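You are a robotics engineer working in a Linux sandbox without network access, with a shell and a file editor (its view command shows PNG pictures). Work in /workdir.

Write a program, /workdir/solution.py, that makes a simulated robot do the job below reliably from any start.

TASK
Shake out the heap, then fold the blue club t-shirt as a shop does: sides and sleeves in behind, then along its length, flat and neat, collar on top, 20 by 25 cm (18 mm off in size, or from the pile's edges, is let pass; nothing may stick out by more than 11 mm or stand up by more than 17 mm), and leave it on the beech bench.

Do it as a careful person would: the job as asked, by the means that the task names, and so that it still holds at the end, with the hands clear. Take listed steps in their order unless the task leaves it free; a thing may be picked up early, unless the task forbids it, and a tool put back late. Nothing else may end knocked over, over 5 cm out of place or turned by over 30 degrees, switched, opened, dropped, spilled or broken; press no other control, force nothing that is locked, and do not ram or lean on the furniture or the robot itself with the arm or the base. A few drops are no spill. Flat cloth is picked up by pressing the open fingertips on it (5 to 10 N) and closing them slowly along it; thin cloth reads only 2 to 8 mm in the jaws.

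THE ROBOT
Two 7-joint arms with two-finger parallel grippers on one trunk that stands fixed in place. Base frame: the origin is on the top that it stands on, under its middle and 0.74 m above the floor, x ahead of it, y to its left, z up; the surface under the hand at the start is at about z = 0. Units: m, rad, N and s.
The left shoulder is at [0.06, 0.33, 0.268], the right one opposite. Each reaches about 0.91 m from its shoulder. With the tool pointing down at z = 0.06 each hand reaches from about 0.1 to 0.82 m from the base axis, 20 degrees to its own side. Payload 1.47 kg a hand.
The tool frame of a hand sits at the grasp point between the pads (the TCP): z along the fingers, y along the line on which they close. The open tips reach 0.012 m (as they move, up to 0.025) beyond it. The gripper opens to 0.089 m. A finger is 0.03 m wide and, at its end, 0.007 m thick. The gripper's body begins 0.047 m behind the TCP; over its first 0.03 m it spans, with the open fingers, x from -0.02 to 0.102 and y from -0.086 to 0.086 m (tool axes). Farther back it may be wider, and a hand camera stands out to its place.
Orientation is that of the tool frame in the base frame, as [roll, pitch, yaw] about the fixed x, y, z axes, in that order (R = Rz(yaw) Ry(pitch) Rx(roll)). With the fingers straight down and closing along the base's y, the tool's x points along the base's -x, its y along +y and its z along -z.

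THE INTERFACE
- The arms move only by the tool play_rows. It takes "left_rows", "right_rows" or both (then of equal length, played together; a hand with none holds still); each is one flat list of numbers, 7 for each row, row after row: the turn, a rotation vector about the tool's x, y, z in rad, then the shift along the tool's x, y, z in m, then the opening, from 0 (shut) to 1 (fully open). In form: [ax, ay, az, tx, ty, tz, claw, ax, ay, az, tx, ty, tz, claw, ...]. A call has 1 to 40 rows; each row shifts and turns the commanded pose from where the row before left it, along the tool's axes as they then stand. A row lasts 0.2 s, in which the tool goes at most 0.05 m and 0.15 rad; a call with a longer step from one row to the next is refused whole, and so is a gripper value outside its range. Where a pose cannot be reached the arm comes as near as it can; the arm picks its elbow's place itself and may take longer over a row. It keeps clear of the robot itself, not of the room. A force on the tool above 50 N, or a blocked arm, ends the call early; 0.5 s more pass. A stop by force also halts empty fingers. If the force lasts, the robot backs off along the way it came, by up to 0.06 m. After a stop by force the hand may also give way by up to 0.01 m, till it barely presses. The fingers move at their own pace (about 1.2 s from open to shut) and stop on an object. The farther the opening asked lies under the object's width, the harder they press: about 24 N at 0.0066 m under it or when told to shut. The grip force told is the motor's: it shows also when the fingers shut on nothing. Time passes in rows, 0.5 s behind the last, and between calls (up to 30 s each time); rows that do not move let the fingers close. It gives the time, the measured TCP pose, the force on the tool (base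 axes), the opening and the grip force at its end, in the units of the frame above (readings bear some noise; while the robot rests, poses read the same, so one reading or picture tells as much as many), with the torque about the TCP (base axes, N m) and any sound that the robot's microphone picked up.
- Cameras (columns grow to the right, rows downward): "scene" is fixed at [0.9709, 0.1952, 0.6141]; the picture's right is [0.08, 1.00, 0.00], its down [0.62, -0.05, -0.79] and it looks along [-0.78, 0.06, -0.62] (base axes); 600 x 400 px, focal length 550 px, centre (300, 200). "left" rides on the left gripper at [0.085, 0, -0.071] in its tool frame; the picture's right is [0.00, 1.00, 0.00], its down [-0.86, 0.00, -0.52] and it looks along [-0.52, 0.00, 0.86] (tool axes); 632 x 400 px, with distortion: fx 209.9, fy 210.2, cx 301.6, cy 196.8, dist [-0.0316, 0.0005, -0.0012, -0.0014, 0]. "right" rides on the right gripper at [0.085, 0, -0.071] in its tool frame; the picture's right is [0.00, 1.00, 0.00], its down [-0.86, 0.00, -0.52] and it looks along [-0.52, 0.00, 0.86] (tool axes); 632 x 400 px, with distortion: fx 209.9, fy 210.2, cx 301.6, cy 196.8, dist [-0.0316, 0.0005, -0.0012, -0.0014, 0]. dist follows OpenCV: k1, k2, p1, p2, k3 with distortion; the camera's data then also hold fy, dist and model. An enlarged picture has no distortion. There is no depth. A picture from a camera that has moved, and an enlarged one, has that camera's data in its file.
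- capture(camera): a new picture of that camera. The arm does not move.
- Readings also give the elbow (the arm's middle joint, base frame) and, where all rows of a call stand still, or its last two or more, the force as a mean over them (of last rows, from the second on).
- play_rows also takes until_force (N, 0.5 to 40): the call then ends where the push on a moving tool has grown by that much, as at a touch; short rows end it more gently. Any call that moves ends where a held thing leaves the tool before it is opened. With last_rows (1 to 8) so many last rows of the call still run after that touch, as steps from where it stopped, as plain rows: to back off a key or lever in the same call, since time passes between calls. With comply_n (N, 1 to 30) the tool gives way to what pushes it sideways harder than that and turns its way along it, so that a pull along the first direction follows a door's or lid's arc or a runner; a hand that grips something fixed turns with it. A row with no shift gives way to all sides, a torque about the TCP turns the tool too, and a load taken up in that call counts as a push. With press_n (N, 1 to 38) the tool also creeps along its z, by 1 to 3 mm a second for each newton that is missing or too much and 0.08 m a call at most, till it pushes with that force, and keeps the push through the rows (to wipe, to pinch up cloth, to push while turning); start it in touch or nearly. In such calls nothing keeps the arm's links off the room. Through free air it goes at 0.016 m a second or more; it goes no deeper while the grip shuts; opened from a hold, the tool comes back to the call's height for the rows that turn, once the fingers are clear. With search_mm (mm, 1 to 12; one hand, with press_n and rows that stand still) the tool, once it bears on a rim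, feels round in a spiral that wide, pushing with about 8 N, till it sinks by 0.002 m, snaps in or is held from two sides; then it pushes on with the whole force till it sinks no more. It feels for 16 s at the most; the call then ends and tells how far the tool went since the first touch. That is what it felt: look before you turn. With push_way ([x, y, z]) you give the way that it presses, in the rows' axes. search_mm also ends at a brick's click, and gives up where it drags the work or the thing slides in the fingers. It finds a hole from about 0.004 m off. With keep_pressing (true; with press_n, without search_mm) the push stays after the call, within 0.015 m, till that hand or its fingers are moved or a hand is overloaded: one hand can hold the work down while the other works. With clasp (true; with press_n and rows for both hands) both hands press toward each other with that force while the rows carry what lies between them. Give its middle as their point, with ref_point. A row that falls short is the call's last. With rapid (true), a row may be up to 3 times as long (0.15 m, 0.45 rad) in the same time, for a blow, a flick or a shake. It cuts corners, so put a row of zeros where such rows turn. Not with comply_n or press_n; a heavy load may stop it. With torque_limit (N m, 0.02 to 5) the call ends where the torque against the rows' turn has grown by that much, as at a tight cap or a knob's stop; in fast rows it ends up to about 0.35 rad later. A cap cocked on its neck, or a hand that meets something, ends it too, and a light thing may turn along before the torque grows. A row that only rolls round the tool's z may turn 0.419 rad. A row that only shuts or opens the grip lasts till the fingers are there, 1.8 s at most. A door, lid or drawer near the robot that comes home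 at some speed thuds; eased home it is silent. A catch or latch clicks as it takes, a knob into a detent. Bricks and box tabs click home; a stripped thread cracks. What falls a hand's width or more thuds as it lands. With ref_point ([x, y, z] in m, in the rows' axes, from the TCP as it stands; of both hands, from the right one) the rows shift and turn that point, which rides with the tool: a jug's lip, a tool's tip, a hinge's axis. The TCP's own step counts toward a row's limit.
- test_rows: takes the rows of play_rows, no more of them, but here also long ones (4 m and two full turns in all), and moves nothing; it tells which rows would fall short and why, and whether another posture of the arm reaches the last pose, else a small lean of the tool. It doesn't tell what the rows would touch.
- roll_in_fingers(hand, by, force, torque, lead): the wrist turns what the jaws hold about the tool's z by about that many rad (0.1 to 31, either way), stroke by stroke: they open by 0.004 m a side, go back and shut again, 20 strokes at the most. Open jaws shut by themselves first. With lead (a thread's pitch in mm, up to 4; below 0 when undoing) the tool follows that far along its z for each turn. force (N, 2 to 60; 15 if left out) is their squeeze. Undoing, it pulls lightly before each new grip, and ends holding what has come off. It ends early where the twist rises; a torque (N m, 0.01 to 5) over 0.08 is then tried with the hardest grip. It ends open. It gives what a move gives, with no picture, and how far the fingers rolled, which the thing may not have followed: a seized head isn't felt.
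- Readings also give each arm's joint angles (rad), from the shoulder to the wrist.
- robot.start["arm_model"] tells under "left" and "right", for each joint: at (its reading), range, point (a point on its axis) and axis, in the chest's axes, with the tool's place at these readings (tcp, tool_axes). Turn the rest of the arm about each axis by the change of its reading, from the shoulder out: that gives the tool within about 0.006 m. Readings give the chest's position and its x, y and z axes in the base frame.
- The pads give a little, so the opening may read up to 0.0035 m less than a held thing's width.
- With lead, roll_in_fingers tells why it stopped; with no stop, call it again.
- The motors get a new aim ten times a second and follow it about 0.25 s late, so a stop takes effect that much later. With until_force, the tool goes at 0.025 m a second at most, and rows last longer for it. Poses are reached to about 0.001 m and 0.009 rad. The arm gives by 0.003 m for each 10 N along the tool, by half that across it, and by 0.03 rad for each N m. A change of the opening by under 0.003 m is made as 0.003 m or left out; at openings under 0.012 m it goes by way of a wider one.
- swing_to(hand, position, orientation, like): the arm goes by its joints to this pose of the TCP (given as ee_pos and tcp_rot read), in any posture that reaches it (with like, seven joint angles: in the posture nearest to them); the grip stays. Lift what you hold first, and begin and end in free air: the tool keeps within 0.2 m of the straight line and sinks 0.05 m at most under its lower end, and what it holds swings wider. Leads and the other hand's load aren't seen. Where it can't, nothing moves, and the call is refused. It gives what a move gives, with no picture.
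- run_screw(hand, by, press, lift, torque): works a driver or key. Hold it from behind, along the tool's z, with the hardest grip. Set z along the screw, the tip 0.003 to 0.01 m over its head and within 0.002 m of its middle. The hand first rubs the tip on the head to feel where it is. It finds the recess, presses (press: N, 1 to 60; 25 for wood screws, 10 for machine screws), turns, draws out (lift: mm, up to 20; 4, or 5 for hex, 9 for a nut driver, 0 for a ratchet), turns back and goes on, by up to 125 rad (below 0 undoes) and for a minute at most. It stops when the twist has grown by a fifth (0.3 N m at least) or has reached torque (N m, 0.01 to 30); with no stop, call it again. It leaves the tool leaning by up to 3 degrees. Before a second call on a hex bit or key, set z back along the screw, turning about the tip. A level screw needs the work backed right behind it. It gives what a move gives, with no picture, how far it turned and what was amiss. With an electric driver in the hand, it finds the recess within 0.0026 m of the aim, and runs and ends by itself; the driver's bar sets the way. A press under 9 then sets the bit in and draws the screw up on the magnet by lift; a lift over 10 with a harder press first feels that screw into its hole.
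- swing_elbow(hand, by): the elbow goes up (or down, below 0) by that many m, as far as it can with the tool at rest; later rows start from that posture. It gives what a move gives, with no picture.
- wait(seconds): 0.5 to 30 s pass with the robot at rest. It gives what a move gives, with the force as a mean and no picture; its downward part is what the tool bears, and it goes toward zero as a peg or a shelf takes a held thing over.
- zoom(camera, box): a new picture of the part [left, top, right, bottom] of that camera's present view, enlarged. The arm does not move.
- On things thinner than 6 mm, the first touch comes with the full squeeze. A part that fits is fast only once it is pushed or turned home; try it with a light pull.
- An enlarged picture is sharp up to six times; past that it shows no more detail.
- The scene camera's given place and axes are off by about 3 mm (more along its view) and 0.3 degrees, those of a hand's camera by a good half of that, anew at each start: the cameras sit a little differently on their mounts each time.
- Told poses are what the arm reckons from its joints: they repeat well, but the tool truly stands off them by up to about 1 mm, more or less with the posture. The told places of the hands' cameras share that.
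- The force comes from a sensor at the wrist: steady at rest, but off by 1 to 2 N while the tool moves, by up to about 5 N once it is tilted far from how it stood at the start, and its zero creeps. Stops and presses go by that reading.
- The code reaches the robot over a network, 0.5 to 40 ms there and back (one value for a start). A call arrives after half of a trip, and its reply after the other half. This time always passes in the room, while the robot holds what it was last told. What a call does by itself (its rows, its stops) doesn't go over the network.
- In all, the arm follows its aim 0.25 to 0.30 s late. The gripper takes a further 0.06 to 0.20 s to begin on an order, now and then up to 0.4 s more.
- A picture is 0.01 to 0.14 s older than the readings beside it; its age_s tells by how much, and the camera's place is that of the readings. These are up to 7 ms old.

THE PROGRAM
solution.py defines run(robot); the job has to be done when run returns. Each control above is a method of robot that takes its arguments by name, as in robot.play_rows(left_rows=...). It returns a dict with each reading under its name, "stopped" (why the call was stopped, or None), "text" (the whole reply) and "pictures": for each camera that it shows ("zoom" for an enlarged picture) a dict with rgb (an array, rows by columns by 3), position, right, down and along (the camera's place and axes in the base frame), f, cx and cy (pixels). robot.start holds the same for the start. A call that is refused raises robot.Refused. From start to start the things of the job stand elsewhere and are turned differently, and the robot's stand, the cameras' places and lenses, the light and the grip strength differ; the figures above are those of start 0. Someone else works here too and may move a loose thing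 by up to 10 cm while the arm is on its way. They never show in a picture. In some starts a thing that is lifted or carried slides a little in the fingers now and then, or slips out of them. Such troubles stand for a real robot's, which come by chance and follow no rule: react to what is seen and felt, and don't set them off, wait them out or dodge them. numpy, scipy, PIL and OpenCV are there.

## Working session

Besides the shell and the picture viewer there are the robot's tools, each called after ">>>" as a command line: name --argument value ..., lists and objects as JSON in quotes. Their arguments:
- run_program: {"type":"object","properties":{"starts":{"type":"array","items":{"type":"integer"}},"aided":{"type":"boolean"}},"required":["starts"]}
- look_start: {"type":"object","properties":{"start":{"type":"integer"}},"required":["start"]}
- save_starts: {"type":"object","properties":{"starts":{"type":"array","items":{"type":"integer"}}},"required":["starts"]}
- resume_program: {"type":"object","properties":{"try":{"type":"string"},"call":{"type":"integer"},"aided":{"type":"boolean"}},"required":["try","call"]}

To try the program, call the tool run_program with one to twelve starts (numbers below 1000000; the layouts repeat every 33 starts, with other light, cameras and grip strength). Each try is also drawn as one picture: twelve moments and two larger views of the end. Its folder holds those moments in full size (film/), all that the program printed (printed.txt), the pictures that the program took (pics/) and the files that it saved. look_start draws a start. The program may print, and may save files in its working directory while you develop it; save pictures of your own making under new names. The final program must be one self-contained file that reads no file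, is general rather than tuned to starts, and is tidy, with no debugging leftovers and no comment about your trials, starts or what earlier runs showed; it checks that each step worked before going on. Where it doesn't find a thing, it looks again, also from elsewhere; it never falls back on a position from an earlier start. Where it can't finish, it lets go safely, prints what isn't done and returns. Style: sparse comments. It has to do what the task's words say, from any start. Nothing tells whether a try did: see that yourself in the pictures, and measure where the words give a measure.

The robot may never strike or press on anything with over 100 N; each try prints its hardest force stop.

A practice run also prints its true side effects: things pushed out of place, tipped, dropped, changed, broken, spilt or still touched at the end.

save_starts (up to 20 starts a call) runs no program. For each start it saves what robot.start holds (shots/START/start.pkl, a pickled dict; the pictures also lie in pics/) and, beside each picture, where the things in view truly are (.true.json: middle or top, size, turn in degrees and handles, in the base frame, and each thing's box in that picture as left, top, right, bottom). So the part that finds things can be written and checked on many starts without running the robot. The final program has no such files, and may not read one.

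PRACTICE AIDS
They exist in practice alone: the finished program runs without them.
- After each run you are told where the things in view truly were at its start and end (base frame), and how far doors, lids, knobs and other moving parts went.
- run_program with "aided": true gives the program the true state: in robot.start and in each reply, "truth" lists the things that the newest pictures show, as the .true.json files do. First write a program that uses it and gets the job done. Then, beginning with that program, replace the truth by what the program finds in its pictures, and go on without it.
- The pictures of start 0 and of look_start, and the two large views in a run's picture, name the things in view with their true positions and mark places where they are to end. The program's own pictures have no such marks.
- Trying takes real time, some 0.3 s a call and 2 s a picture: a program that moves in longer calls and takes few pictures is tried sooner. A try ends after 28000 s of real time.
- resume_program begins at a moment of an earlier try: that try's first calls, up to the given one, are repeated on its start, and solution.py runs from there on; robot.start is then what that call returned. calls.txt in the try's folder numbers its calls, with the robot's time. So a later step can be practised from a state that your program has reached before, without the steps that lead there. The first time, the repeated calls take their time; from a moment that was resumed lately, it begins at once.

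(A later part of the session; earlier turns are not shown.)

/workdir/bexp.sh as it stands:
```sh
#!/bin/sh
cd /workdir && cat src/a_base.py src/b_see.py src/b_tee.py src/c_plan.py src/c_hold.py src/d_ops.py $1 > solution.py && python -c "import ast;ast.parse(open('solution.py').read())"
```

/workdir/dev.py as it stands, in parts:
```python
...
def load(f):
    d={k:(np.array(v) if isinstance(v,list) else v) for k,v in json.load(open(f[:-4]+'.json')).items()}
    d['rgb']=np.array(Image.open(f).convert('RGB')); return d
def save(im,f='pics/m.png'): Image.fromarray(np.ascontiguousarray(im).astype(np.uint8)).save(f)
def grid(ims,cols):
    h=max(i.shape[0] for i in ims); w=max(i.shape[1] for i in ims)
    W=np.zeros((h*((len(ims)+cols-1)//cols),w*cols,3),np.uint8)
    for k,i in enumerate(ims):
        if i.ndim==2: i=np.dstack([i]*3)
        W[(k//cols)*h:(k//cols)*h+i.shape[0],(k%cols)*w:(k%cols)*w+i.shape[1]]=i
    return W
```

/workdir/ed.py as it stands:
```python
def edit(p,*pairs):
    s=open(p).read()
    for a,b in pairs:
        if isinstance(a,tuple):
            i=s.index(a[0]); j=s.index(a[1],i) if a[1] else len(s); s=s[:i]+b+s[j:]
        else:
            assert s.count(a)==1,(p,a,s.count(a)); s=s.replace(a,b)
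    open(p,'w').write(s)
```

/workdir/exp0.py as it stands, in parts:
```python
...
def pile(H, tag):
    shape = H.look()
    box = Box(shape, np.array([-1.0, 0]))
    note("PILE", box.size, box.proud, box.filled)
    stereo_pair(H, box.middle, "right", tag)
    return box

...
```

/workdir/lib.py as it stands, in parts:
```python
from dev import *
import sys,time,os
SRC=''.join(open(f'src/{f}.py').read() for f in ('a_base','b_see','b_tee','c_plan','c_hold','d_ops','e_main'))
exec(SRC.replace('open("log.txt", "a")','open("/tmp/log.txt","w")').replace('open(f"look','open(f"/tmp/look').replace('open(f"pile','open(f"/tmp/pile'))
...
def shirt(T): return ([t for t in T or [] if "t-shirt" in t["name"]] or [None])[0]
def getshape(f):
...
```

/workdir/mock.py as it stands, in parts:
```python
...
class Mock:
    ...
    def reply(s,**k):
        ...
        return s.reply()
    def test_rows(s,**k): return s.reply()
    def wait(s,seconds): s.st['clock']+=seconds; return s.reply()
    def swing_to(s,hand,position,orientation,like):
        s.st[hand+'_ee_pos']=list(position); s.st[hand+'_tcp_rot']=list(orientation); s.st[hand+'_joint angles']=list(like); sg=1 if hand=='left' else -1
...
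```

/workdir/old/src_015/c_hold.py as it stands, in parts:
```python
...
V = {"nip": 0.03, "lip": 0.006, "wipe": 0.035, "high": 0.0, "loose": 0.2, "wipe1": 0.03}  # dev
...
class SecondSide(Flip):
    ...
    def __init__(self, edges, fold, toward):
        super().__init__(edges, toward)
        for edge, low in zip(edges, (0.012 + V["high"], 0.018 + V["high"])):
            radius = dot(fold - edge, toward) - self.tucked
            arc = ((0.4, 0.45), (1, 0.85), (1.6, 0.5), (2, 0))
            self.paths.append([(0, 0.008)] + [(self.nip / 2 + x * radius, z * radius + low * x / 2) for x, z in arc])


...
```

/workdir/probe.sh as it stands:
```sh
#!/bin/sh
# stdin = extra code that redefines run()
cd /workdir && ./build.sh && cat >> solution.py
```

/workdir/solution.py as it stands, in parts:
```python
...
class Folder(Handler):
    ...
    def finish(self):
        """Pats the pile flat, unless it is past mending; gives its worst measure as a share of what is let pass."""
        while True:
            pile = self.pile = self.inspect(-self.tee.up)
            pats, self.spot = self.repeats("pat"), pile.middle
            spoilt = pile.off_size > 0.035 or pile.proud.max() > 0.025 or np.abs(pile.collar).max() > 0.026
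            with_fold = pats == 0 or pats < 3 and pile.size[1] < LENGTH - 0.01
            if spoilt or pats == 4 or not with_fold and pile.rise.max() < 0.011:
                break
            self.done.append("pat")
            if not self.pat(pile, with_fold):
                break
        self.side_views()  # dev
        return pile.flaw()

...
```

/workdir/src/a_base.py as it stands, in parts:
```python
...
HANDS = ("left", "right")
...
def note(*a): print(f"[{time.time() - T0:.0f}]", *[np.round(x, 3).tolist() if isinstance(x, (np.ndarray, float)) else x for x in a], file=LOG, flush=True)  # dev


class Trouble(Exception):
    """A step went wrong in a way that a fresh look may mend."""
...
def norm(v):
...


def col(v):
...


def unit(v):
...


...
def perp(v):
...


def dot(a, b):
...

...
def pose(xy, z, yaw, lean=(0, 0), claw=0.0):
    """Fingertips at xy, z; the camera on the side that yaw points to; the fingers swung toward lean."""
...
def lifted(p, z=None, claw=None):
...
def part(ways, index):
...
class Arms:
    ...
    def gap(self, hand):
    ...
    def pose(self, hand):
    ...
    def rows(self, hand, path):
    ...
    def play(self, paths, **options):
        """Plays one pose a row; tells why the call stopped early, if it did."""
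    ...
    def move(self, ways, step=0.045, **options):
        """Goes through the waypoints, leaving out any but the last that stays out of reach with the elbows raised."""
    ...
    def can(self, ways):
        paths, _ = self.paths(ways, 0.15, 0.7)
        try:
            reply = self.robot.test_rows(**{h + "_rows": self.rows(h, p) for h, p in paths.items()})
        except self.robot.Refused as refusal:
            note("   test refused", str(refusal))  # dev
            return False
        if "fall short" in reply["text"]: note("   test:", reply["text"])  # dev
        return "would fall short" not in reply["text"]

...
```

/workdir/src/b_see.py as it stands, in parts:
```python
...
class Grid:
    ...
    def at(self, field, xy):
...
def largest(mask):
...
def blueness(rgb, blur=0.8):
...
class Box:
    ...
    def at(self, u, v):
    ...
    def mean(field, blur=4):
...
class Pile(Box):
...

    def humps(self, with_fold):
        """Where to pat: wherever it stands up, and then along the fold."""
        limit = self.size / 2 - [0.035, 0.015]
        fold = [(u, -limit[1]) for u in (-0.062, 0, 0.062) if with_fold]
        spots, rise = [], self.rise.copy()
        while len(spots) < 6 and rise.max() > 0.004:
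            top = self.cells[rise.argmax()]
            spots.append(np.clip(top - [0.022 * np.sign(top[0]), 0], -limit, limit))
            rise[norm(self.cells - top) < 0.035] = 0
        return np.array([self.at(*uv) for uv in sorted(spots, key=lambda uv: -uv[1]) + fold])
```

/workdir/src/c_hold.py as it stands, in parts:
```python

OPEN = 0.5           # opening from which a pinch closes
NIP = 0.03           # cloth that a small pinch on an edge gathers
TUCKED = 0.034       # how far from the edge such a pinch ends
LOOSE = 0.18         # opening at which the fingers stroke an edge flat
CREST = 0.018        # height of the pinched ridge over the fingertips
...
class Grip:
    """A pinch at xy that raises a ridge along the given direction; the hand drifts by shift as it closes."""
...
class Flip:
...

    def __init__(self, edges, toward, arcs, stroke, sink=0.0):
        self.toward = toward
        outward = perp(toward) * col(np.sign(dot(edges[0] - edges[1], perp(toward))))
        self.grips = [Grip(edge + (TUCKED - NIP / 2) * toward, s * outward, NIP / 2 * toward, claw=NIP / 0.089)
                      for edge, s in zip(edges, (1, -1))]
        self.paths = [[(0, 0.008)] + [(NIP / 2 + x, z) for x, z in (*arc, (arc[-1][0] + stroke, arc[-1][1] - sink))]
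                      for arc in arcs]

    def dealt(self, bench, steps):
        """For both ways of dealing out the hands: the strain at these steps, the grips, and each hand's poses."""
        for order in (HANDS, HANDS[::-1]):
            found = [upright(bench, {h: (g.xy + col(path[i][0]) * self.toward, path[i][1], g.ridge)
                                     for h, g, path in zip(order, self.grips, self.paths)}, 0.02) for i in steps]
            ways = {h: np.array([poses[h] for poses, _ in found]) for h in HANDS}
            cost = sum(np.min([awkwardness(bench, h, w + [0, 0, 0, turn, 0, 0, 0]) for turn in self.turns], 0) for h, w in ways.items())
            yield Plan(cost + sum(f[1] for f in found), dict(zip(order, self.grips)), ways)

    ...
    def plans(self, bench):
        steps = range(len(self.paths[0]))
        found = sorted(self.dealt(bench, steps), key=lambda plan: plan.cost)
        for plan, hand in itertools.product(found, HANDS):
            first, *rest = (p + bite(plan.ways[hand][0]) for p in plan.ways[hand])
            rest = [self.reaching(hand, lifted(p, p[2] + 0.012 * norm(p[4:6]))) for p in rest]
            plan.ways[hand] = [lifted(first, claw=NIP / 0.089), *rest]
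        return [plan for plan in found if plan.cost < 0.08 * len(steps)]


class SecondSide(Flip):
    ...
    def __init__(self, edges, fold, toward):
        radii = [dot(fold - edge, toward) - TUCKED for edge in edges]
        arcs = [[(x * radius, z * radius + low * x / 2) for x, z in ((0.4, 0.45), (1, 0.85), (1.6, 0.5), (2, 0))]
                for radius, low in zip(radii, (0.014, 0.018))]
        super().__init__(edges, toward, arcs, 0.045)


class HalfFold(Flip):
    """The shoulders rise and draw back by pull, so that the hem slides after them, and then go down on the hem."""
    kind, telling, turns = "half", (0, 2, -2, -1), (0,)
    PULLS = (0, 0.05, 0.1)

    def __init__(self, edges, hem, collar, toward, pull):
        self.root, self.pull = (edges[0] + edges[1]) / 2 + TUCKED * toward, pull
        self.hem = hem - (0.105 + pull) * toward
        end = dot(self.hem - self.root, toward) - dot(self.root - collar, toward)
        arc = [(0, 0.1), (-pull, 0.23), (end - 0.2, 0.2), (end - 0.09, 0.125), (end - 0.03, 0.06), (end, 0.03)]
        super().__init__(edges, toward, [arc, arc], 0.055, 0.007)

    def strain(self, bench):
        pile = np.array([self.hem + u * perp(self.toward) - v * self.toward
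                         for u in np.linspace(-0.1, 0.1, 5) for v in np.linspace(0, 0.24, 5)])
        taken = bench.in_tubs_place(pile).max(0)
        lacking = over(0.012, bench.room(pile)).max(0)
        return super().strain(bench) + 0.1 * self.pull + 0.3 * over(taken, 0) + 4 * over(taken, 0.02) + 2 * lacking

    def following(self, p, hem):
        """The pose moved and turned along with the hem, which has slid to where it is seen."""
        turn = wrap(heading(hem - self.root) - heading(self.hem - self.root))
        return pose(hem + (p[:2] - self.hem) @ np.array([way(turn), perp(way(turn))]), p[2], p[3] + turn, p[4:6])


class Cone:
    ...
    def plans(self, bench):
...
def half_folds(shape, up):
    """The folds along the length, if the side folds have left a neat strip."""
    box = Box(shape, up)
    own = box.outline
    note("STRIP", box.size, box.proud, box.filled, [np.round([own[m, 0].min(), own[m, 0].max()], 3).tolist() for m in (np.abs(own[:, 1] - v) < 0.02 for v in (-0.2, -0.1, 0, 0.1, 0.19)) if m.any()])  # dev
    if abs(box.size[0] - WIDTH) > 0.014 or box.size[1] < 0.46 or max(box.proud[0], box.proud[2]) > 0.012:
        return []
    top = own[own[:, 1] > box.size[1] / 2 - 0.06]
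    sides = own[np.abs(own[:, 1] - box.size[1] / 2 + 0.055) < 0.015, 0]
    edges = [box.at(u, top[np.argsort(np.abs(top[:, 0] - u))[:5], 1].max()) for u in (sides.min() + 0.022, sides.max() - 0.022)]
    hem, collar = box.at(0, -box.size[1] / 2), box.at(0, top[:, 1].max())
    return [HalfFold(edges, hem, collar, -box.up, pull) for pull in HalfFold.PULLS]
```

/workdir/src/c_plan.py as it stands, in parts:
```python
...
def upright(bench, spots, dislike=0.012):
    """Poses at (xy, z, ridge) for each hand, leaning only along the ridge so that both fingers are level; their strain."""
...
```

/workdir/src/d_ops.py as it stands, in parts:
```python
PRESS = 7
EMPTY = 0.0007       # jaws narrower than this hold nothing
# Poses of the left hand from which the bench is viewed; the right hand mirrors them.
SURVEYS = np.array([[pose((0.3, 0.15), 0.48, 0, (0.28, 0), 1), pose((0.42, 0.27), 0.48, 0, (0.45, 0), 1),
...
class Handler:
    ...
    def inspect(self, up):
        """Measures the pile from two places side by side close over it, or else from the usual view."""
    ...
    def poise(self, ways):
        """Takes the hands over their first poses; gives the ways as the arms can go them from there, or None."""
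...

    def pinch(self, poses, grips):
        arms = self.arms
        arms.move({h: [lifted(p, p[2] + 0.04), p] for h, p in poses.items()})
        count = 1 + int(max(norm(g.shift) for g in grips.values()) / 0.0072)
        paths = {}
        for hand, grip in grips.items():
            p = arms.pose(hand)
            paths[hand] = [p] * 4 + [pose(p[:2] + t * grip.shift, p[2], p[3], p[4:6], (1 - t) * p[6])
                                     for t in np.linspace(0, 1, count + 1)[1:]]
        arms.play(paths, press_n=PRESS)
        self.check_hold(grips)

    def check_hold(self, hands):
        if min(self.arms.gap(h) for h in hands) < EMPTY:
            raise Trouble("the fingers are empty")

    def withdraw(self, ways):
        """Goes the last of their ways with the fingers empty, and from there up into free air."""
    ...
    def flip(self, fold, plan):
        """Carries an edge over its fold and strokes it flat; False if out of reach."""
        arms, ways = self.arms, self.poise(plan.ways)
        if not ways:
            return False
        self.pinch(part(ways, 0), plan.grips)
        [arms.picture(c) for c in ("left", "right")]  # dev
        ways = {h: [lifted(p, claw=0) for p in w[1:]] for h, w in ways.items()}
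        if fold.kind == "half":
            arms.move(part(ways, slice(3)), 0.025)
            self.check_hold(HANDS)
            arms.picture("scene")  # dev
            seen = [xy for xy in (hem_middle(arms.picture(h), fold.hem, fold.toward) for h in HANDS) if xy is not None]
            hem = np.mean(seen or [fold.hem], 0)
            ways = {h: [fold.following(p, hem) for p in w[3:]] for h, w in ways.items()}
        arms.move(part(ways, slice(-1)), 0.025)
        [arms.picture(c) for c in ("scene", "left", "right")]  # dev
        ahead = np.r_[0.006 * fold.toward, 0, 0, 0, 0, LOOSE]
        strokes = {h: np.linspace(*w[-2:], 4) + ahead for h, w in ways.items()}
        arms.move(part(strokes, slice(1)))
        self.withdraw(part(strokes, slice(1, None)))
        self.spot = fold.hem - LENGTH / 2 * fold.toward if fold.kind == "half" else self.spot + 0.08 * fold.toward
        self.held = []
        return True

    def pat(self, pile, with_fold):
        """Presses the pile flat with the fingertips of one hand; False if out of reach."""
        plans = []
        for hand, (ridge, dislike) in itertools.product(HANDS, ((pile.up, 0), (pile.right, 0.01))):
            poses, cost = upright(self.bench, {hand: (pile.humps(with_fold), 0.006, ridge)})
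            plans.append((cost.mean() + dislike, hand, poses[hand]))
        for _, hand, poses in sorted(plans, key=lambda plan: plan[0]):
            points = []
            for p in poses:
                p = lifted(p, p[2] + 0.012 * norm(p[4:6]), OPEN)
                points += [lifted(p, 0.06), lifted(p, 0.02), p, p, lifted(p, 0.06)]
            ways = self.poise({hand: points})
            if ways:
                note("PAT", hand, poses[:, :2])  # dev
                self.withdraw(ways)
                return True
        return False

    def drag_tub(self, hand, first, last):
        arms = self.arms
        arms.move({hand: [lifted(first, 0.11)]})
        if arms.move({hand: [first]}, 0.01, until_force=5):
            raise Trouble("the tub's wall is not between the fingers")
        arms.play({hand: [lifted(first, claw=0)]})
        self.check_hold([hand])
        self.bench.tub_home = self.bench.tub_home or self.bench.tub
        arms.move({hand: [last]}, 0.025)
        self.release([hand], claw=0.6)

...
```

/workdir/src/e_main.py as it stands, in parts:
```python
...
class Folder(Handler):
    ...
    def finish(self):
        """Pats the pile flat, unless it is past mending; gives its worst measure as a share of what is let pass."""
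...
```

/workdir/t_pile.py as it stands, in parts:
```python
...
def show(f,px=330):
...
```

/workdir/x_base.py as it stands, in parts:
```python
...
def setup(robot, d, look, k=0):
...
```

View /workdir/pics/m.png

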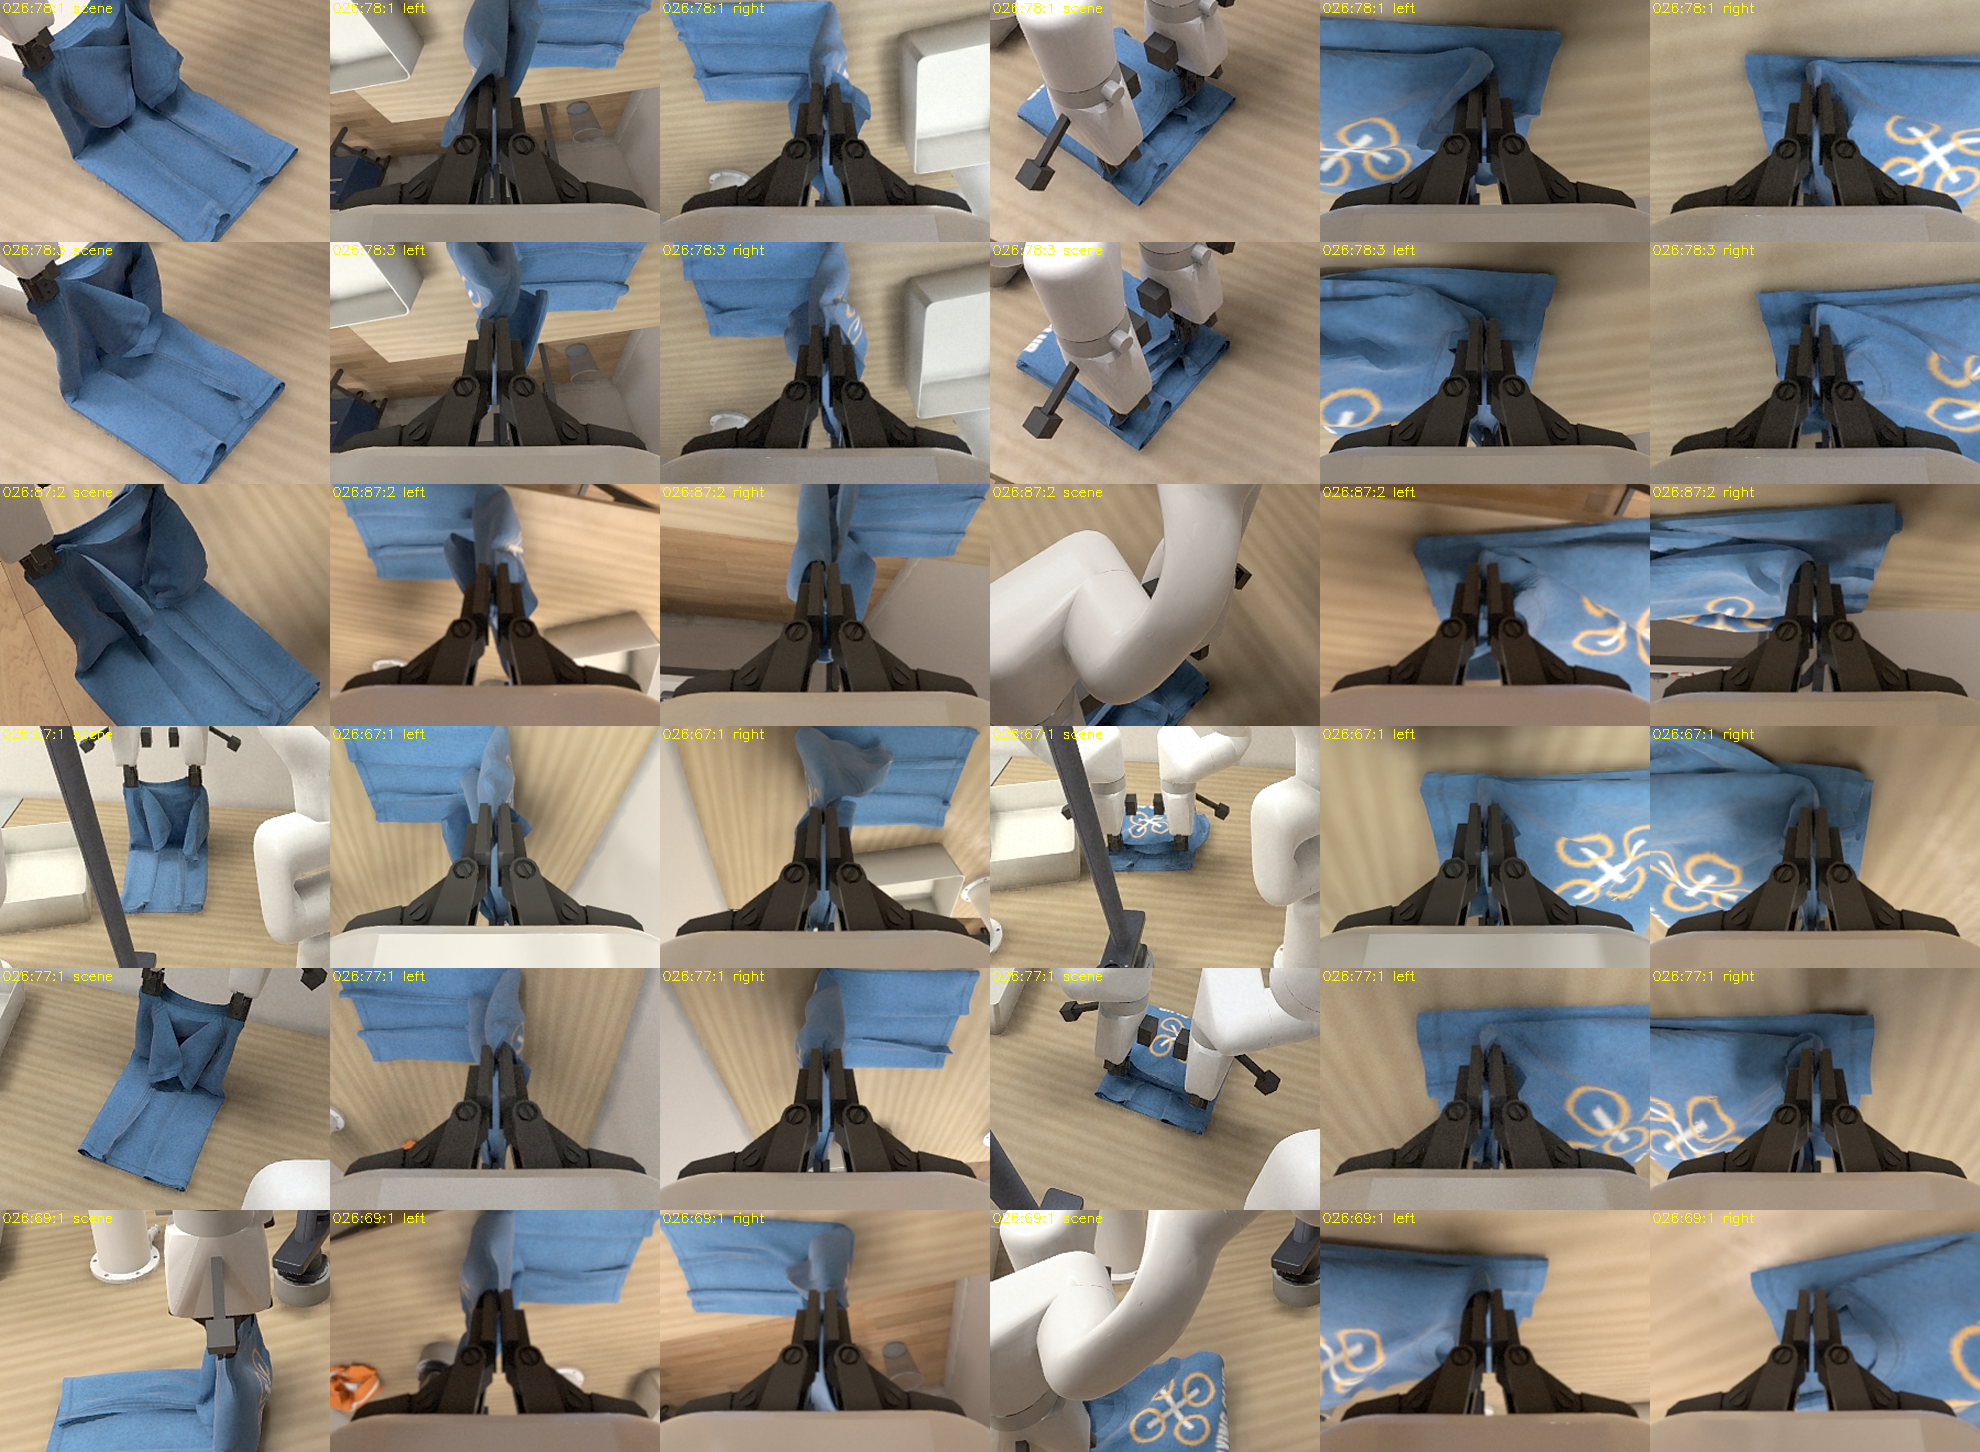

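```bash
cd /workdir && cat > /tmp/e.py <<'EOF'
from ed import edit
edit("src/c_hold.py",
('''NIP = 0.03           # cloth that a small pinch on an edge gathers
TUCKED = 0.034       # how far from the edge such a pinch ends
''',''),
(("    def __init__(self, edges, toward, arcs, stroke, sink=0.0):", "    def dealt("),
'''    nip, tucked = 0.03, 0.034   # cloth that a pinch gathers, and how far from the edge it ends
    dip, firm = 0.0, EMPTY      # tilt that lowers the outer finger, and the least gap of a sound hold

    def __init__(self, edges, toward, arcs, stroke, sink=0.0):
        self.toward, half = toward, self.nip / 2
        outward = perp(toward) * col(np.sign(dot(edges[0] - edges[1], perp(toward))))
        self.grips = [Grip(edge + (self.tucked - half) * toward, s * outward, half * toward, claw=self.nip / 0.089)
                      for edge, s in zip(edges, (1, -1))]
        self.paths = [[(0, 0.008)] + [(half + x, z) for x, z in (*arc, (arc[-1][0] + stroke, arc[-1][1] - sink))]
                      for arc in arcs]

'''),
("plan.ways[hand] = [lifted(first, claw=NIP / 0.089), *rest]", "plan.ways[hand] = [first + np.r_[np.zeros(4), self.dip * self.toward, self.nip / 0.089], *rest]"),
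("dot(fold - edge, toward) - TUCKED", "dot(fold - edge, toward) - self.tucked"),
("/ 2 + TUCKED * toward, pull", "/ 2 + self.tucked * toward, pull"),
("    PULLS = (0, 0.05, 0.1)\n", "    nip, tucked, dip, firm = 0.045, 0.049, 0.1, 0.0026\n    PULLS = (0, 0.05, 0.1)\n    ARC, STROKE, INSET_U = 0, 0.07, 0.022  # dev\n"),
("[arc, arc], 0.055, 0.007)", "[arc, arc], self.STROKE, 0.007)"),
("(sides.min() + 0.022, sides.max() - 0.022)", "(sides.min() + HalfFold.INSET_U, sides.max() - HalfFold.INSET_U)"),
("OPEN = 0.5  ", "EMPTY = 0.0007       # jaws narrower than this hold nothing\nOPEN = 0.5  "),
)
edit("src/d_ops.py",
("EMPTY = 0.0007       # jaws narrower than this hold nothing\n", ""),
(("    def pinch(self, poses, grips):", "    def check_hold("),
'''    def pinch(self, poses, grips, firm=EMPTY):
        """Presses the fingers on the cloth and shuts them; a hand that gathers too little tries again beside that place."""
        arms, weak = self.arms, list(poses)
        for aside, dip in ((0, 0), (-0.008, 0.08), (0.007, 0.04)):
            starts = {h: poses[h] + np.r_[aside * grips[h].ridge, 0, 0, dip * unit(grips[h].shift), 0] for h in weak}
            if aside:
                arms.move({h: [lifted(arms.pose(h), 0.014, p[6])] * 2 for h, p in starts.items()})
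            arms.move({h: [lifted(p, p[2] + 0.04), p] for h, p in starts.items()})
            count = 1 + int(max(norm(g.shift) for g in grips.values()) / 0.0072)
            paths = {}
            for hand in weak:
                p = arms.pose(hand)
                paths[hand] = [p] * 4 + [pose(p[:2] + t * grips[hand].shift, p[2], p[3], p[4:6], (1 - t) * p[6])
                                         for t in np.linspace(0, 1, count + 1)[1:]]
            arms.play(paths, press_n=PRESS)
            note("  gaps", [round(1e3 * arms.gap(h), 1) for h in poses])  # dev
            weak = [h for h in weak if arms.gap(h) < (EMPTY if aside else firm)]
            if not weak:
                return
        raise Trouble("the fingers are empty")

'''),
("self.pinch(part(ways, 0), plan.grips)", "self.pinch(part(ways, 0), plan.grips, fold.firm)"),
(("        plans = []\n        for hand, (ridge, dislike)", "    def drag_tub("),
'''        plans = []
        for hand, (ridge, dislike) in itertools.product(HANDS, ((pile.up, 0), (pile.right, 0.01))):
            poses, cost = upright(self.bench, {hand: (pile.humps(with_fold), 0.006, ridge)})
            plans.append((cost.mean() + dislike, hand, poses[hand]))
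        for _, hand, poses in sorted(plans, key=lambda plan: plan[0]):
            ways = self.poise({hand: [lifted(p, p[2] + 0.012 * norm(p[4:6]), OPEN) for p in poses]})
            if ways:
                note("PAT", hand, poses[:, :2])  # dev
                self.withdraw({hand: [lifted(p, z) for p in ways[hand] for z in (0.06, 0.02, None, None, 0.06)]})
                return True
        return False

'''))
edit("src/a_base.py",
('''self.robot.test_rows(**{h + "_rows": self.rows(h, p) for h, p in paths.items()})''','''self.robot.test_rows(**{h + "_rows": self.rows(h, p[:40]) for h, p in paths.items()})'''))
edit("mock.py", ("    def test_rows(s,**k): return s.reply()", "    def test_rows(s,**k):\n        assert all(7<=len(v)<=280 for v in k.values())\n        return s.reply()"))
EOF
python /tmp/e.py; grep -n "NIP\|TUCKED" src/[a-e]_*.py; grep -h "test refused" runs/026*/log.txt | cut -d' ' -f2- | sort | uniq -c
cat > x_half.py <<'EOF'
def run(robot):
    f, shape, up = setup(robot, "026_start73", 10, 8); arms = f.arms
    for k, v in V.items(): setattr(HalfFold, k, v)
    fold = half_folds(shape, up)[V.get("pull_i", 0)]; plan = fold.plans(f.bench)[0]
    print(f.flip(fold, plan), V); f.done.append("half")
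    if V.get("pats"): print("flaw", f.finish())
    else: f.inspect(-up)
    for l in open("log.txt"):
        if any(k in l for k in ("gaps", "PILE", " hem", "PAT")): print(l.strip()[:200])
        if "INSPECT" in l: print(l.strip()[:70])
EOF
(cat x_base.py; echo 'V=dict(pats=1)'; cat x_half.py) | ./probe.sh
```

```text
    116    test refused rows must be a list of 7 to 280 entries
```

>>> resume_program --try "026_start73" --call 225 --aided true

```text
start 73: the program ran to its end; ended at 536 s after 72 calls; force stops 0; side effects: none; picture: runs/028_start73/film.png
truly, at the start (base frame, m): beech bench top [0.352, -0.135, 0.0], turned 90.0 degrees; blue club t-shirt middle [0.098, -0.151, 0.03], its own corners (two of the hem, then the upper outer ends) [[0.035, -0.199, 0.002], [0.114, -0.176, 0.005], [0.159, -0.212, 0.001], [-0.006, -0.14, 0.001]], the middle of its top edge [0.177, -0.088, 0.009], 18% lying open; landing pad middle [0.308, -0.563, 0.024], its own corners [[0.316, -0.569, 0.001], [0.233, -0.475, 0.01], [0.296, -0.512, 0.09], [0.411, -0.677, 0.001]], 19% lying open; shirt tub middle [0.454, 0.258, 0.043], turned -174.0 degrees
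truly, at the end (base frame, m): beech bench top [0.352, -0.135, 0.0], turned 90.0 degrees; blue club t-shirt middle [0.404, 0.024, 0.011], its own corners (two of the hem, then the upper outer ends) [[0.29, -0.013, 0.018], [0.285, 0.066, 0.01], [0.368, -0.01, 0.02], [0.451, -0.043, 0.014]], the middle of its top edge [0.288, 0.002, 0.008], 26% lying open
True {'pats': 1}
flaw 0.9625323061071434
[67]   gaps [5.9, 5.9]
[112]   hem -0.006 [-0.11, 0.095]
[114]   hem -0.004 [-0.11, 0.094]
[210] INSPECT 1 445.7 right [(0.044, [0.201, 0.225], [[0.279, 0.118, 0
[211] PILE size [0.203, 0.231] proud [0.002, 0.001, 0.004, 0.009] filled 1.0 collar [-0.01, 0.011] height 0.029 0.01
[226] PAT left [[0.38, 0.008], [0.414, -0.015], [0.413, 0.02], [0.47, 0.021], [0.485, -0.015], [0.488, 0.093], [0.503, -0.03], [0.498, 0.032], [0.494, 0.094]]
[341] INSPECT 2 477.4 right [(0.039, [0.201, 0.226], [[0.279, 0.118, 0
[342] PILE size [0.201, 0.235] proud [0.002, 0.002, 0.006, 0.01] filled 0.994 collar [-0.01, 0.007] height 0.026 0.008
[353] PAT left [[0.302, -0.025], [0.334, -0.013], [0.368, 0.012], [0.412, -0.026], [0.426, 0.017], [0.446, -0.035], [0.508, -0.03], [0.503, 0.031], [0.499, 0.093]]
[490] INSPECT 3 508.3 right [(0.035, [0.201, 0.226], [[0.279, 0.118, 0
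[491] PILE size [0.202, 0.234] proud [0.002, 0.002, 0.006, 0.01] filled 0.995 collar [-0.011, 0.007] height 0.026 0.007
[497] PAT right [[0.299, 0.082], [0.382, -0.026], [0.385, 0.012], [0.437, 0.014], [0.455, -0.021], [0.49, -0.019], [0.508, -0.03], [0.503, 0.031], [0.499, 0.093]]
[604] INSPECT 4 534.2 right [(0.029, [0.201, 0.226], [[0.279, 0.118, 0
[605] PILE size [0.202, 0.236] proud [0.002, 0.002, 0.006, 0.01] filled 0.991 collar [-0.01, 0.006] height 0.027 0.007
```

```bash
cd /workdir; cat > t_x.py <<'EOF'
from t_pile import *
ims=[]
for r in sys.argv[1:]:
    d=glob.glob(f'runs/{r}_start*')[0]
    fs=[f for f in sorted(glob.glob(d+'/pics/*.png'),key=lambda f:int(f.split('/')[-1].split('_')[0])) if not f.split('/')[-1].startswith('000') and 'zoom' not in f]
    row=[]
    for f in [f for f in fs if 'scene' in f][:1]+[f for f in fs if 'scene' not in f][4:6]:
        im=load(f)['rgb']
        if 'scene' in f:
            b=largest(blueness(im)>.15); y,x=np.nonzero(b); cx,cy=int(np.clip(x.mean(),90,510)),int(np.clip(y.mean(),90,310)); im=im[cy-90:cy+90,cx-90:cx+90]
        else: im=im[120:400,162:442]
        row.append(np.clip((cv2.resize(im,(340,340),interpolation=cv2.INTER_CUBIC)/255)**.7*255,0,255).astype(np.uint8))
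    P=sorted(glob.glob(d+'/pile*.pkl')); row=row[:2]+show(P[0])+show(P[-1]); ims+=row
save(grid(ims,6))
EOF
python t_x.py 028; python t_neck.py 028
```

```text
028_start73/pile01.pkl size [0.203 0.231] true [0.193 0.201 0.22  0.225] proud [0.002 0.001 0.004 0.009] collar [-0.01   0.011] med 0.029 rise 0.010 top 0.044
028_start73/pile04.pkl size [0.202 0.236] true [0.189 0.201 0.223 0.226] proud [0.002 0.002 0.006 0.01 ] collar [-0.01   0.006] med 0.027 rise 0.007 top 0.029
028_73/pile01 size [0.203 0.231] true top [-0.003 -0.002] bot [0.004 0.007] sides [ 0.003  0.004 -0.006  0.001] neck [-0.011 -0.   ] hem [-0.005 -0.006] collar [-0.01   0.011] z 0.044
028_73/pile02 size [0.201 0.235] true top [-0.002 -0.002] bot [0.007 0.009] sides [ 0.002  0.006 -0.005  0.002] neck [-0.013 -0.003] hem [-0.004 -0.005] collar [-0.01   0.007] z 0.039
028_73/pile03 size [0.202 0.234] true top [-0.002 -0.001] bot [0.007 0.009] sides [ 0.002  0.006 -0.005  0.002] neck [-0.013 -0.003] hem [-0.003 -0.004] collar [-0.011  0.007] z 0.035
028_73/pile04 size [0.202 0.236] true top [-0.002 -0.001] bot [0.008 0.011] sides [ 0.003  0.007 -0.006  0.002] neck [-0.013 -0.002] hem [-0.003 -0.004] collar [-0.01   0.006] z 0.029
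```

View /workdir/pics/m.png

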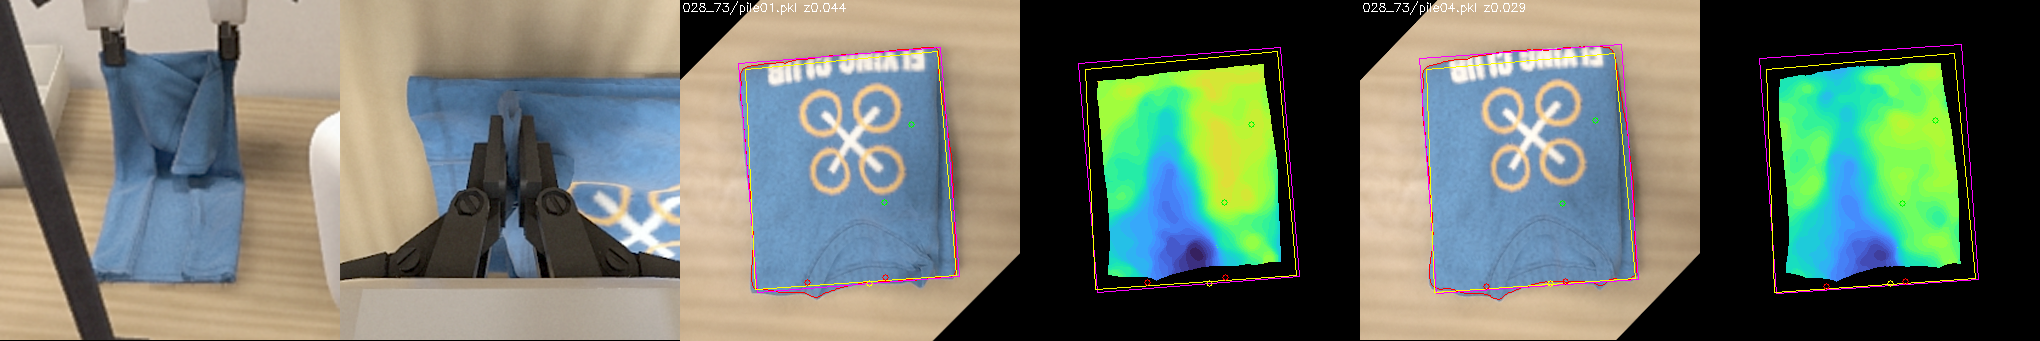

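```bash
cd /workdir; python - <<'EOF'
import pickle,numpy as np
w,p,u,T=pickle.load(open('runs/028_start73/pile04.pkl','rb'))
for t in T: print(t)
w,p,T=pickle.load(open('runs/026_start73/look10.pkl','rb'))
for t in T: print(t)
EOF
```

```text
{'name': 'beech bench', 'top': [0.352, -0.135, 0.0], 'size': [1.28, 0.85], 'yaw': 90.0}
{'name': 'blue club t-shirt', 'centre': [0.404, 0.024, 0.011], 'corners': [[0.279, 0.118, 0.005], [0.293, -0.083, 0.002], [0.518, -0.062, 0.005], [0.502, 0.126, 0.002]], 'top_z': 0.029, 'own_corners': [[0.29, -0.013, 0.018], [0.285, 0.066, 0.01], [0.368, -0.01, 0.02], [0.451, -0.043, 0.014]], 'lies_open': 0.26, 'neck': [0.288, 0.002, 0.008]}
{'name': 'beech bench', 'top': [0.352, -0.135, 0.0], 'size': [1.28, 0.85], 'yaw': 90.0}
{'name': 'blue club t-shirt', 'centre': [0.432, 0.024, 0.007], 'corners': [[0.174, 0.104, 0.009], [0.183, -0.093, 0.002], [0.654, -0.049, 0.009], [0.631, 0.139, 0.006]], 'top_z': 0.022, 'own_corners': [[0.184, -0.024, 0.013], [0.18, 0.05, 0.016], [0.572, -0.007, 0.012], [0.54, 0.098, 0.019]], 'lies_open': 0.52, 'neck': [0.648, 0.031, 0.002]}
{'name': 'landing pad', 'centre': [0.308, -0.563, 0.024], 'corners': [[0.224, -0.498, 0.013], [0.332, -0.675, 0.038], [0.436, -0.665, 0.015], [0.268, -0.454, 0.001]], 'top_z': 0.09, 'own_corners': [[0.316, -0.569, 0.001], [0.233, -0.475, 0.01], [0.296, -0.512, 0.09], [0.411, -0.677, 0.001]], 'lies_open': 0.19}
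```

```bash
cd /workdir && cat > /tmp/e.py <<'EOF'
from ed import edit
edit("src/c_hold.py",
("- dot(self.root - collar, toward)\n", "- dot(self.root - collar, toward) - 0.016\n"))
edit("src/b_see.py",
(("    def humps(self, with_fold):", None),
'''    def humps(self, with_fold):
        """Where to pat: wherever it stands up, and then along the fold."""
        limit = self.size / 2 - 0.02
        fold = [(u, -limit[1]) for u in np.linspace(-1, 1, 6) * limit[0] if with_fold]
        spots, rise = [], np.where(with_fold & (self.cells[:, 1] < 0.02 - limit[1]), 0, self.rise)
        while not spots or len(spots) < 10 - len(fold) and rise.max() > 0.002:
            top = self.cells[rise.argmax()]
            spots.append(np.clip(top, -limit, limit))
            rise[norm(self.cells - top) < 0.035] = 0
        return np.array([self.at(*uv) for uv in sorted(spots, key=lambda uv: -uv[1]) + fold])
'''))
edit("src/d_ops.py",
("((pile.up, 0), (pile.right, 0.01))", "((pile.right, 0), (pile.up, 0.01))"),
("lifted(p, p[2] + 0.012 * norm(p[4:6]), OPEN) for p in poses", "lifted(p, p[2] + 0.012 * norm(p[4:6]), LOOSE) for p in poses"))
EOF
python /tmp/e.py; (cat x_base.py; echo 'V=dict(pats=1)'; cat x_half.py) | ./probe.sh; sed -i 's/with_fold = pats == 0 or pats < 3 and pile.size\[1\] < LENGTH - 0.01/with_fold = pats in (0, 2)/; s/if spoilt or pats == 4 or not with_fold and pile.rise.max() < 0.011:/if spoilt or pats == 3:/' solution.py; grep -n "with_fold = \|if spoilt" solution.py
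```

```text
1817:            with_fold = pats in (0, 2)
1818:            if spoilt or pats == 3:
```

>>> resume_program --try "026_start73" --call 225 --aided true

```text
start 73: the program ran to its end; ended at 538 s after 72 calls; force stops 0; side effects: none; picture: runs/029_start73/film.png
truly, at the start (base frame, m): beech bench top [0.352, -0.135, 0.0], turned 90.0 degrees; blue club t-shirt middle [0.098, -0.151, 0.03], its own corners (two of the hem, then the upper outer ends) [[0.035, -0.199, 0.002], [0.114, -0.176, 0.005], [0.159, -0.212, 0.001], [-0.006, -0.14, 0.001]], the middle of its top edge [0.177, -0.088, 0.009], 18% lying open; landing pad middle [0.308, -0.563, 0.024], its own corners [[0.316, -0.569, 0.001], [0.233, -0.475, 0.01], [0.296, -0.512, 0.09], [0.411, -0.677, 0.001]], 19% lying open; shirt tub middle [0.454, 0.258, 0.043], turned -174.0 degrees
truly, at the end (base frame, m): beech bench top [0.352, -0.135, 0.0], turned 90.0 degrees; blue club t-shirt middle [0.419, 0.027, 0.011], its own corners (two of the hem, then the upper outer ends) [[0.296, -0.02, 0.018], [0.286, 0.063, 0.013], [0.392, -0.007, 0.019], [0.484, -0.061, 0.013]], the middle of its top edge [0.311, 0.002, 0.008], 28% lying open
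True {'pats': 1}
flaw 0.70650280947692
[57]   gaps [5.9, 5.6]
[103]   hem -0.006 [-0.111, 0.093]
[105]   hem -0.004 [-0.112, 0.092]
[208] INSPECT 1 445.8 right [(0.044, [0.201, 0.232], [[0.277, 0.119, 0
[209] PILE size [0.203, 0.236] proud [0.002, 0.002, 0.003, 0.004] filled 0.991 collar [-0.009, -0.003] height 0.028 0.016
[220] PAT left [[0.391, -0.029], [0.424, -0.042], [0.463, -0.035], [0.483, -0.006], [0.511, -0.042], [0.507, -0.01], [0.504, 0.023], [0.5, 0.055], [0.497, 0.088], [0.493, 0.12]]
[341] INSPECT 2 478.7 right [(0.043, [0.203, 0.236], [[0.276, 0.118, 0
[343] PILE size [0.203, 0.24] proud [0.002, 0.002, 0.007, 0.004] filled 0.995 collar [-0.01, -0.007] height 0.023 0.011
[351] PAT right [[0.303, 0.098], [0.351, -0.038], [0.369, -0.007], [0.401, -0.043], [0.405, -0.005], [0.433, 0.017], [0.464, -0.039], [0.462, -0.004], [0.495, 0.008], [0.512, -0.034]]
[509] INSPECT 3 504.3 right [(0.032, [0.204, 0.237], [[0.276, 0.118, 0
[510] PILE size [0.202, 0.241] proud [0.002, 0.002, 0.007, 0.003] filled 0.994 collar [-0.01, -0.01] height 0.024 0.011
[524] PAT left [[0.407, -0.043], [0.442, -0.046], [0.464, 0.0], [0.476, -0.033], [0.519, -0.04], [0.515, -0.008], [0.511, 0.024], [0.507, 0.056], [0.503, 0.089], [0.499, 0.121]]
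[658] INSPECT 4 537.1 right [(0.03, [0.204, 0.238], [[0.276, 0.115, 0.
[660] PILE size [0.204, 0.243] proud [0.002, 0.002, 0.007, 0.003] filled 0.994 collar [-0.01, -0.013] height 0.024 0.01
```

```bash
cd /workdir; python t_x.py 028 029 >/dev/null; python t_neck.py 029
```

```text
029_73/pile01 size [0.203 0.236] true top [-0.001  0.002] bot [0.007 0.014] sides [0.004 0.007 0.001 0.002] neck [-0.012 -0.013] hem [-0.001 -0.002] collar [-0.009 -0.003] z 0.044
029_73/pile02 size [0.203 0.24 ] true top [0.001 0.002] bot [0.006 0.012] sides [0.003 0.007 0.002 0.003] neck [-0.011 -0.015] hem [-0.001 -0.001] collar [-0.01  -0.007] z 0.043
029_73/pile03 size [0.202 0.241] true top [0.001 0.002] bot [0.006 0.013] sides [0.002 0.008 0.001 0.004] neck [-0.014 -0.017] hem [-0.001 -0.002] collar [-0.01 -0.01] z 0.032
029_73/pile04 size [0.204 0.243] true top [0.002 0.003] bot [0.008 0.012] sides [0.003 0.008 0.001 0.003] neck [-0.012 -0.019] hem [-0.001 -0.002] collar [-0.01  -0.013] z 0.03
```

View /workdir/pics/m.png

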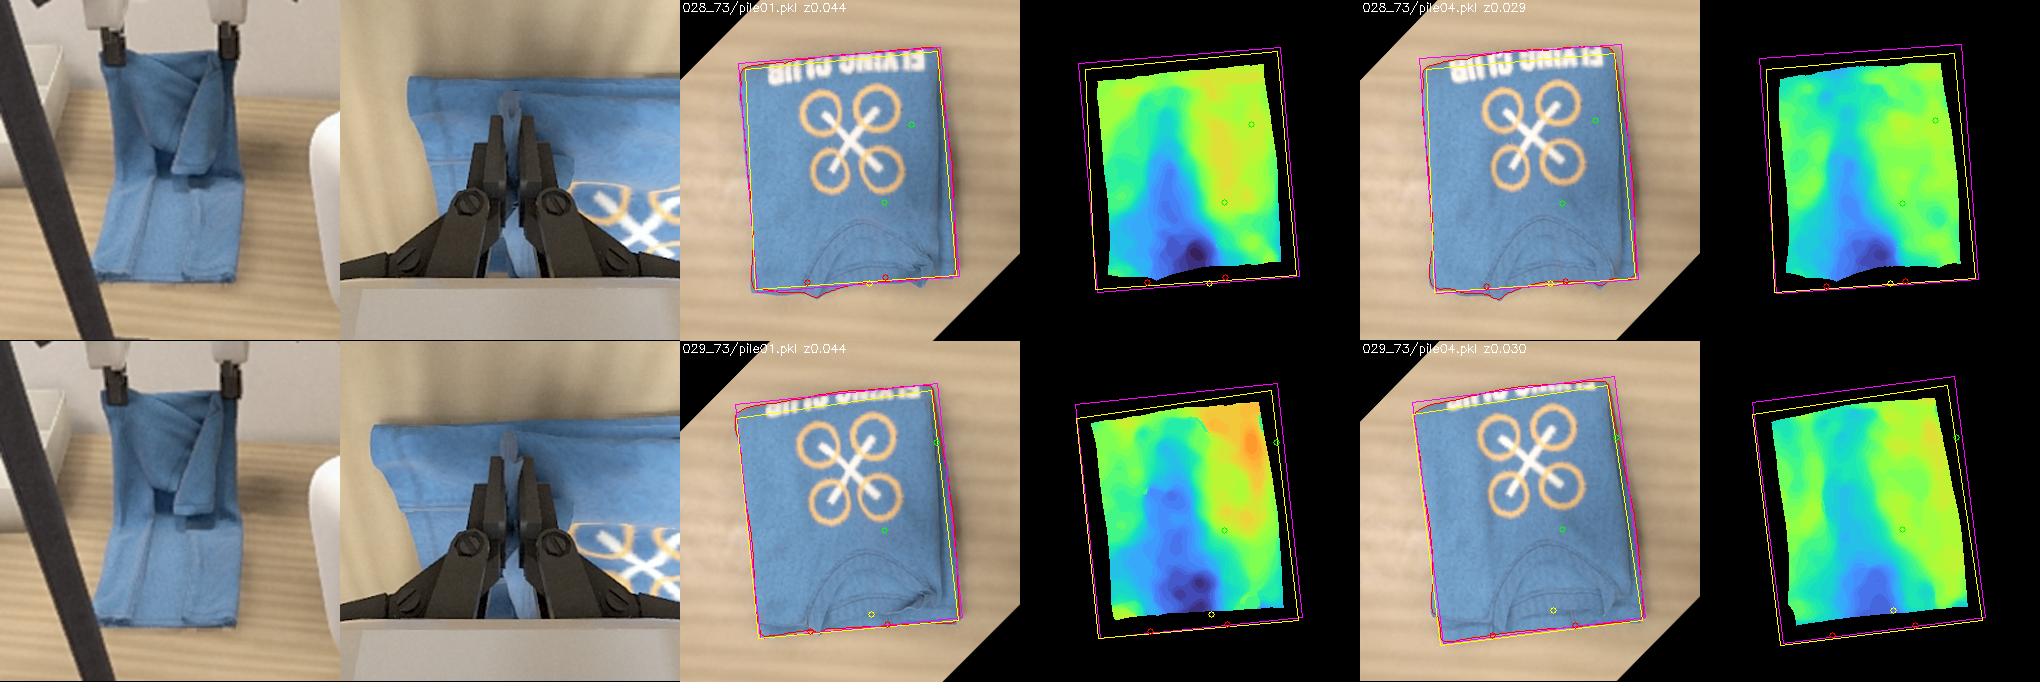

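```bash
cd /workdir; cat t_seq.py | head -40; python t_seq.py 215 9 1 runs/026_start77 runs/026_start70 runs/026_start66
```

```text
from t_looks import *
import re
def ops(d):
    out={}; cur=None
    for l in open(d+'/log.txt'):
        m=re.search(r'LOOK (\d+)',l)
        if m: cur=int(m.group(1)); out[cur]=''
        m=re.search(r'DID (\w+)',l)
        if m: out[cur]+=m.group(1)
        if 'TROUBLE' in l and cur: out[cur]+='!'
        m=re.search(r'  tee ([-\d.]+) (\w+)',l)
        if m: out[cur]+='%.2f%s '%(float(m.group(1)),m.group(2)[0])
    return out
def cached(f,px):
    c=f[:-4]+'_%d.png'%px
    if os.path.exists(c): return cv2.imread(c)[...,::-1].copy()
    im=view(f,px); cv2.imwrite(c,im[...,::-1]); return im
if __name__=='__main__':
    px=int(sys.argv[1]); cols=int(sys.argv[2]); first=int(sys.argv[3]); ims=[]
    for d in sys.argv[4:]:
        o=ops(d); row=[]
        for f in sorted(glob.glob(d+'/look??.pkl'))[first:]:
            im=cached(f,px); cv2.putText(im,o.get(int(f[-6:-4]),''),(2,px-5),0,.45,(255,255,0),1); row.append(im)
        ims+=row+[row[0]*0]*(-len(row)%cols)
    save(grid(ims,cols))
```

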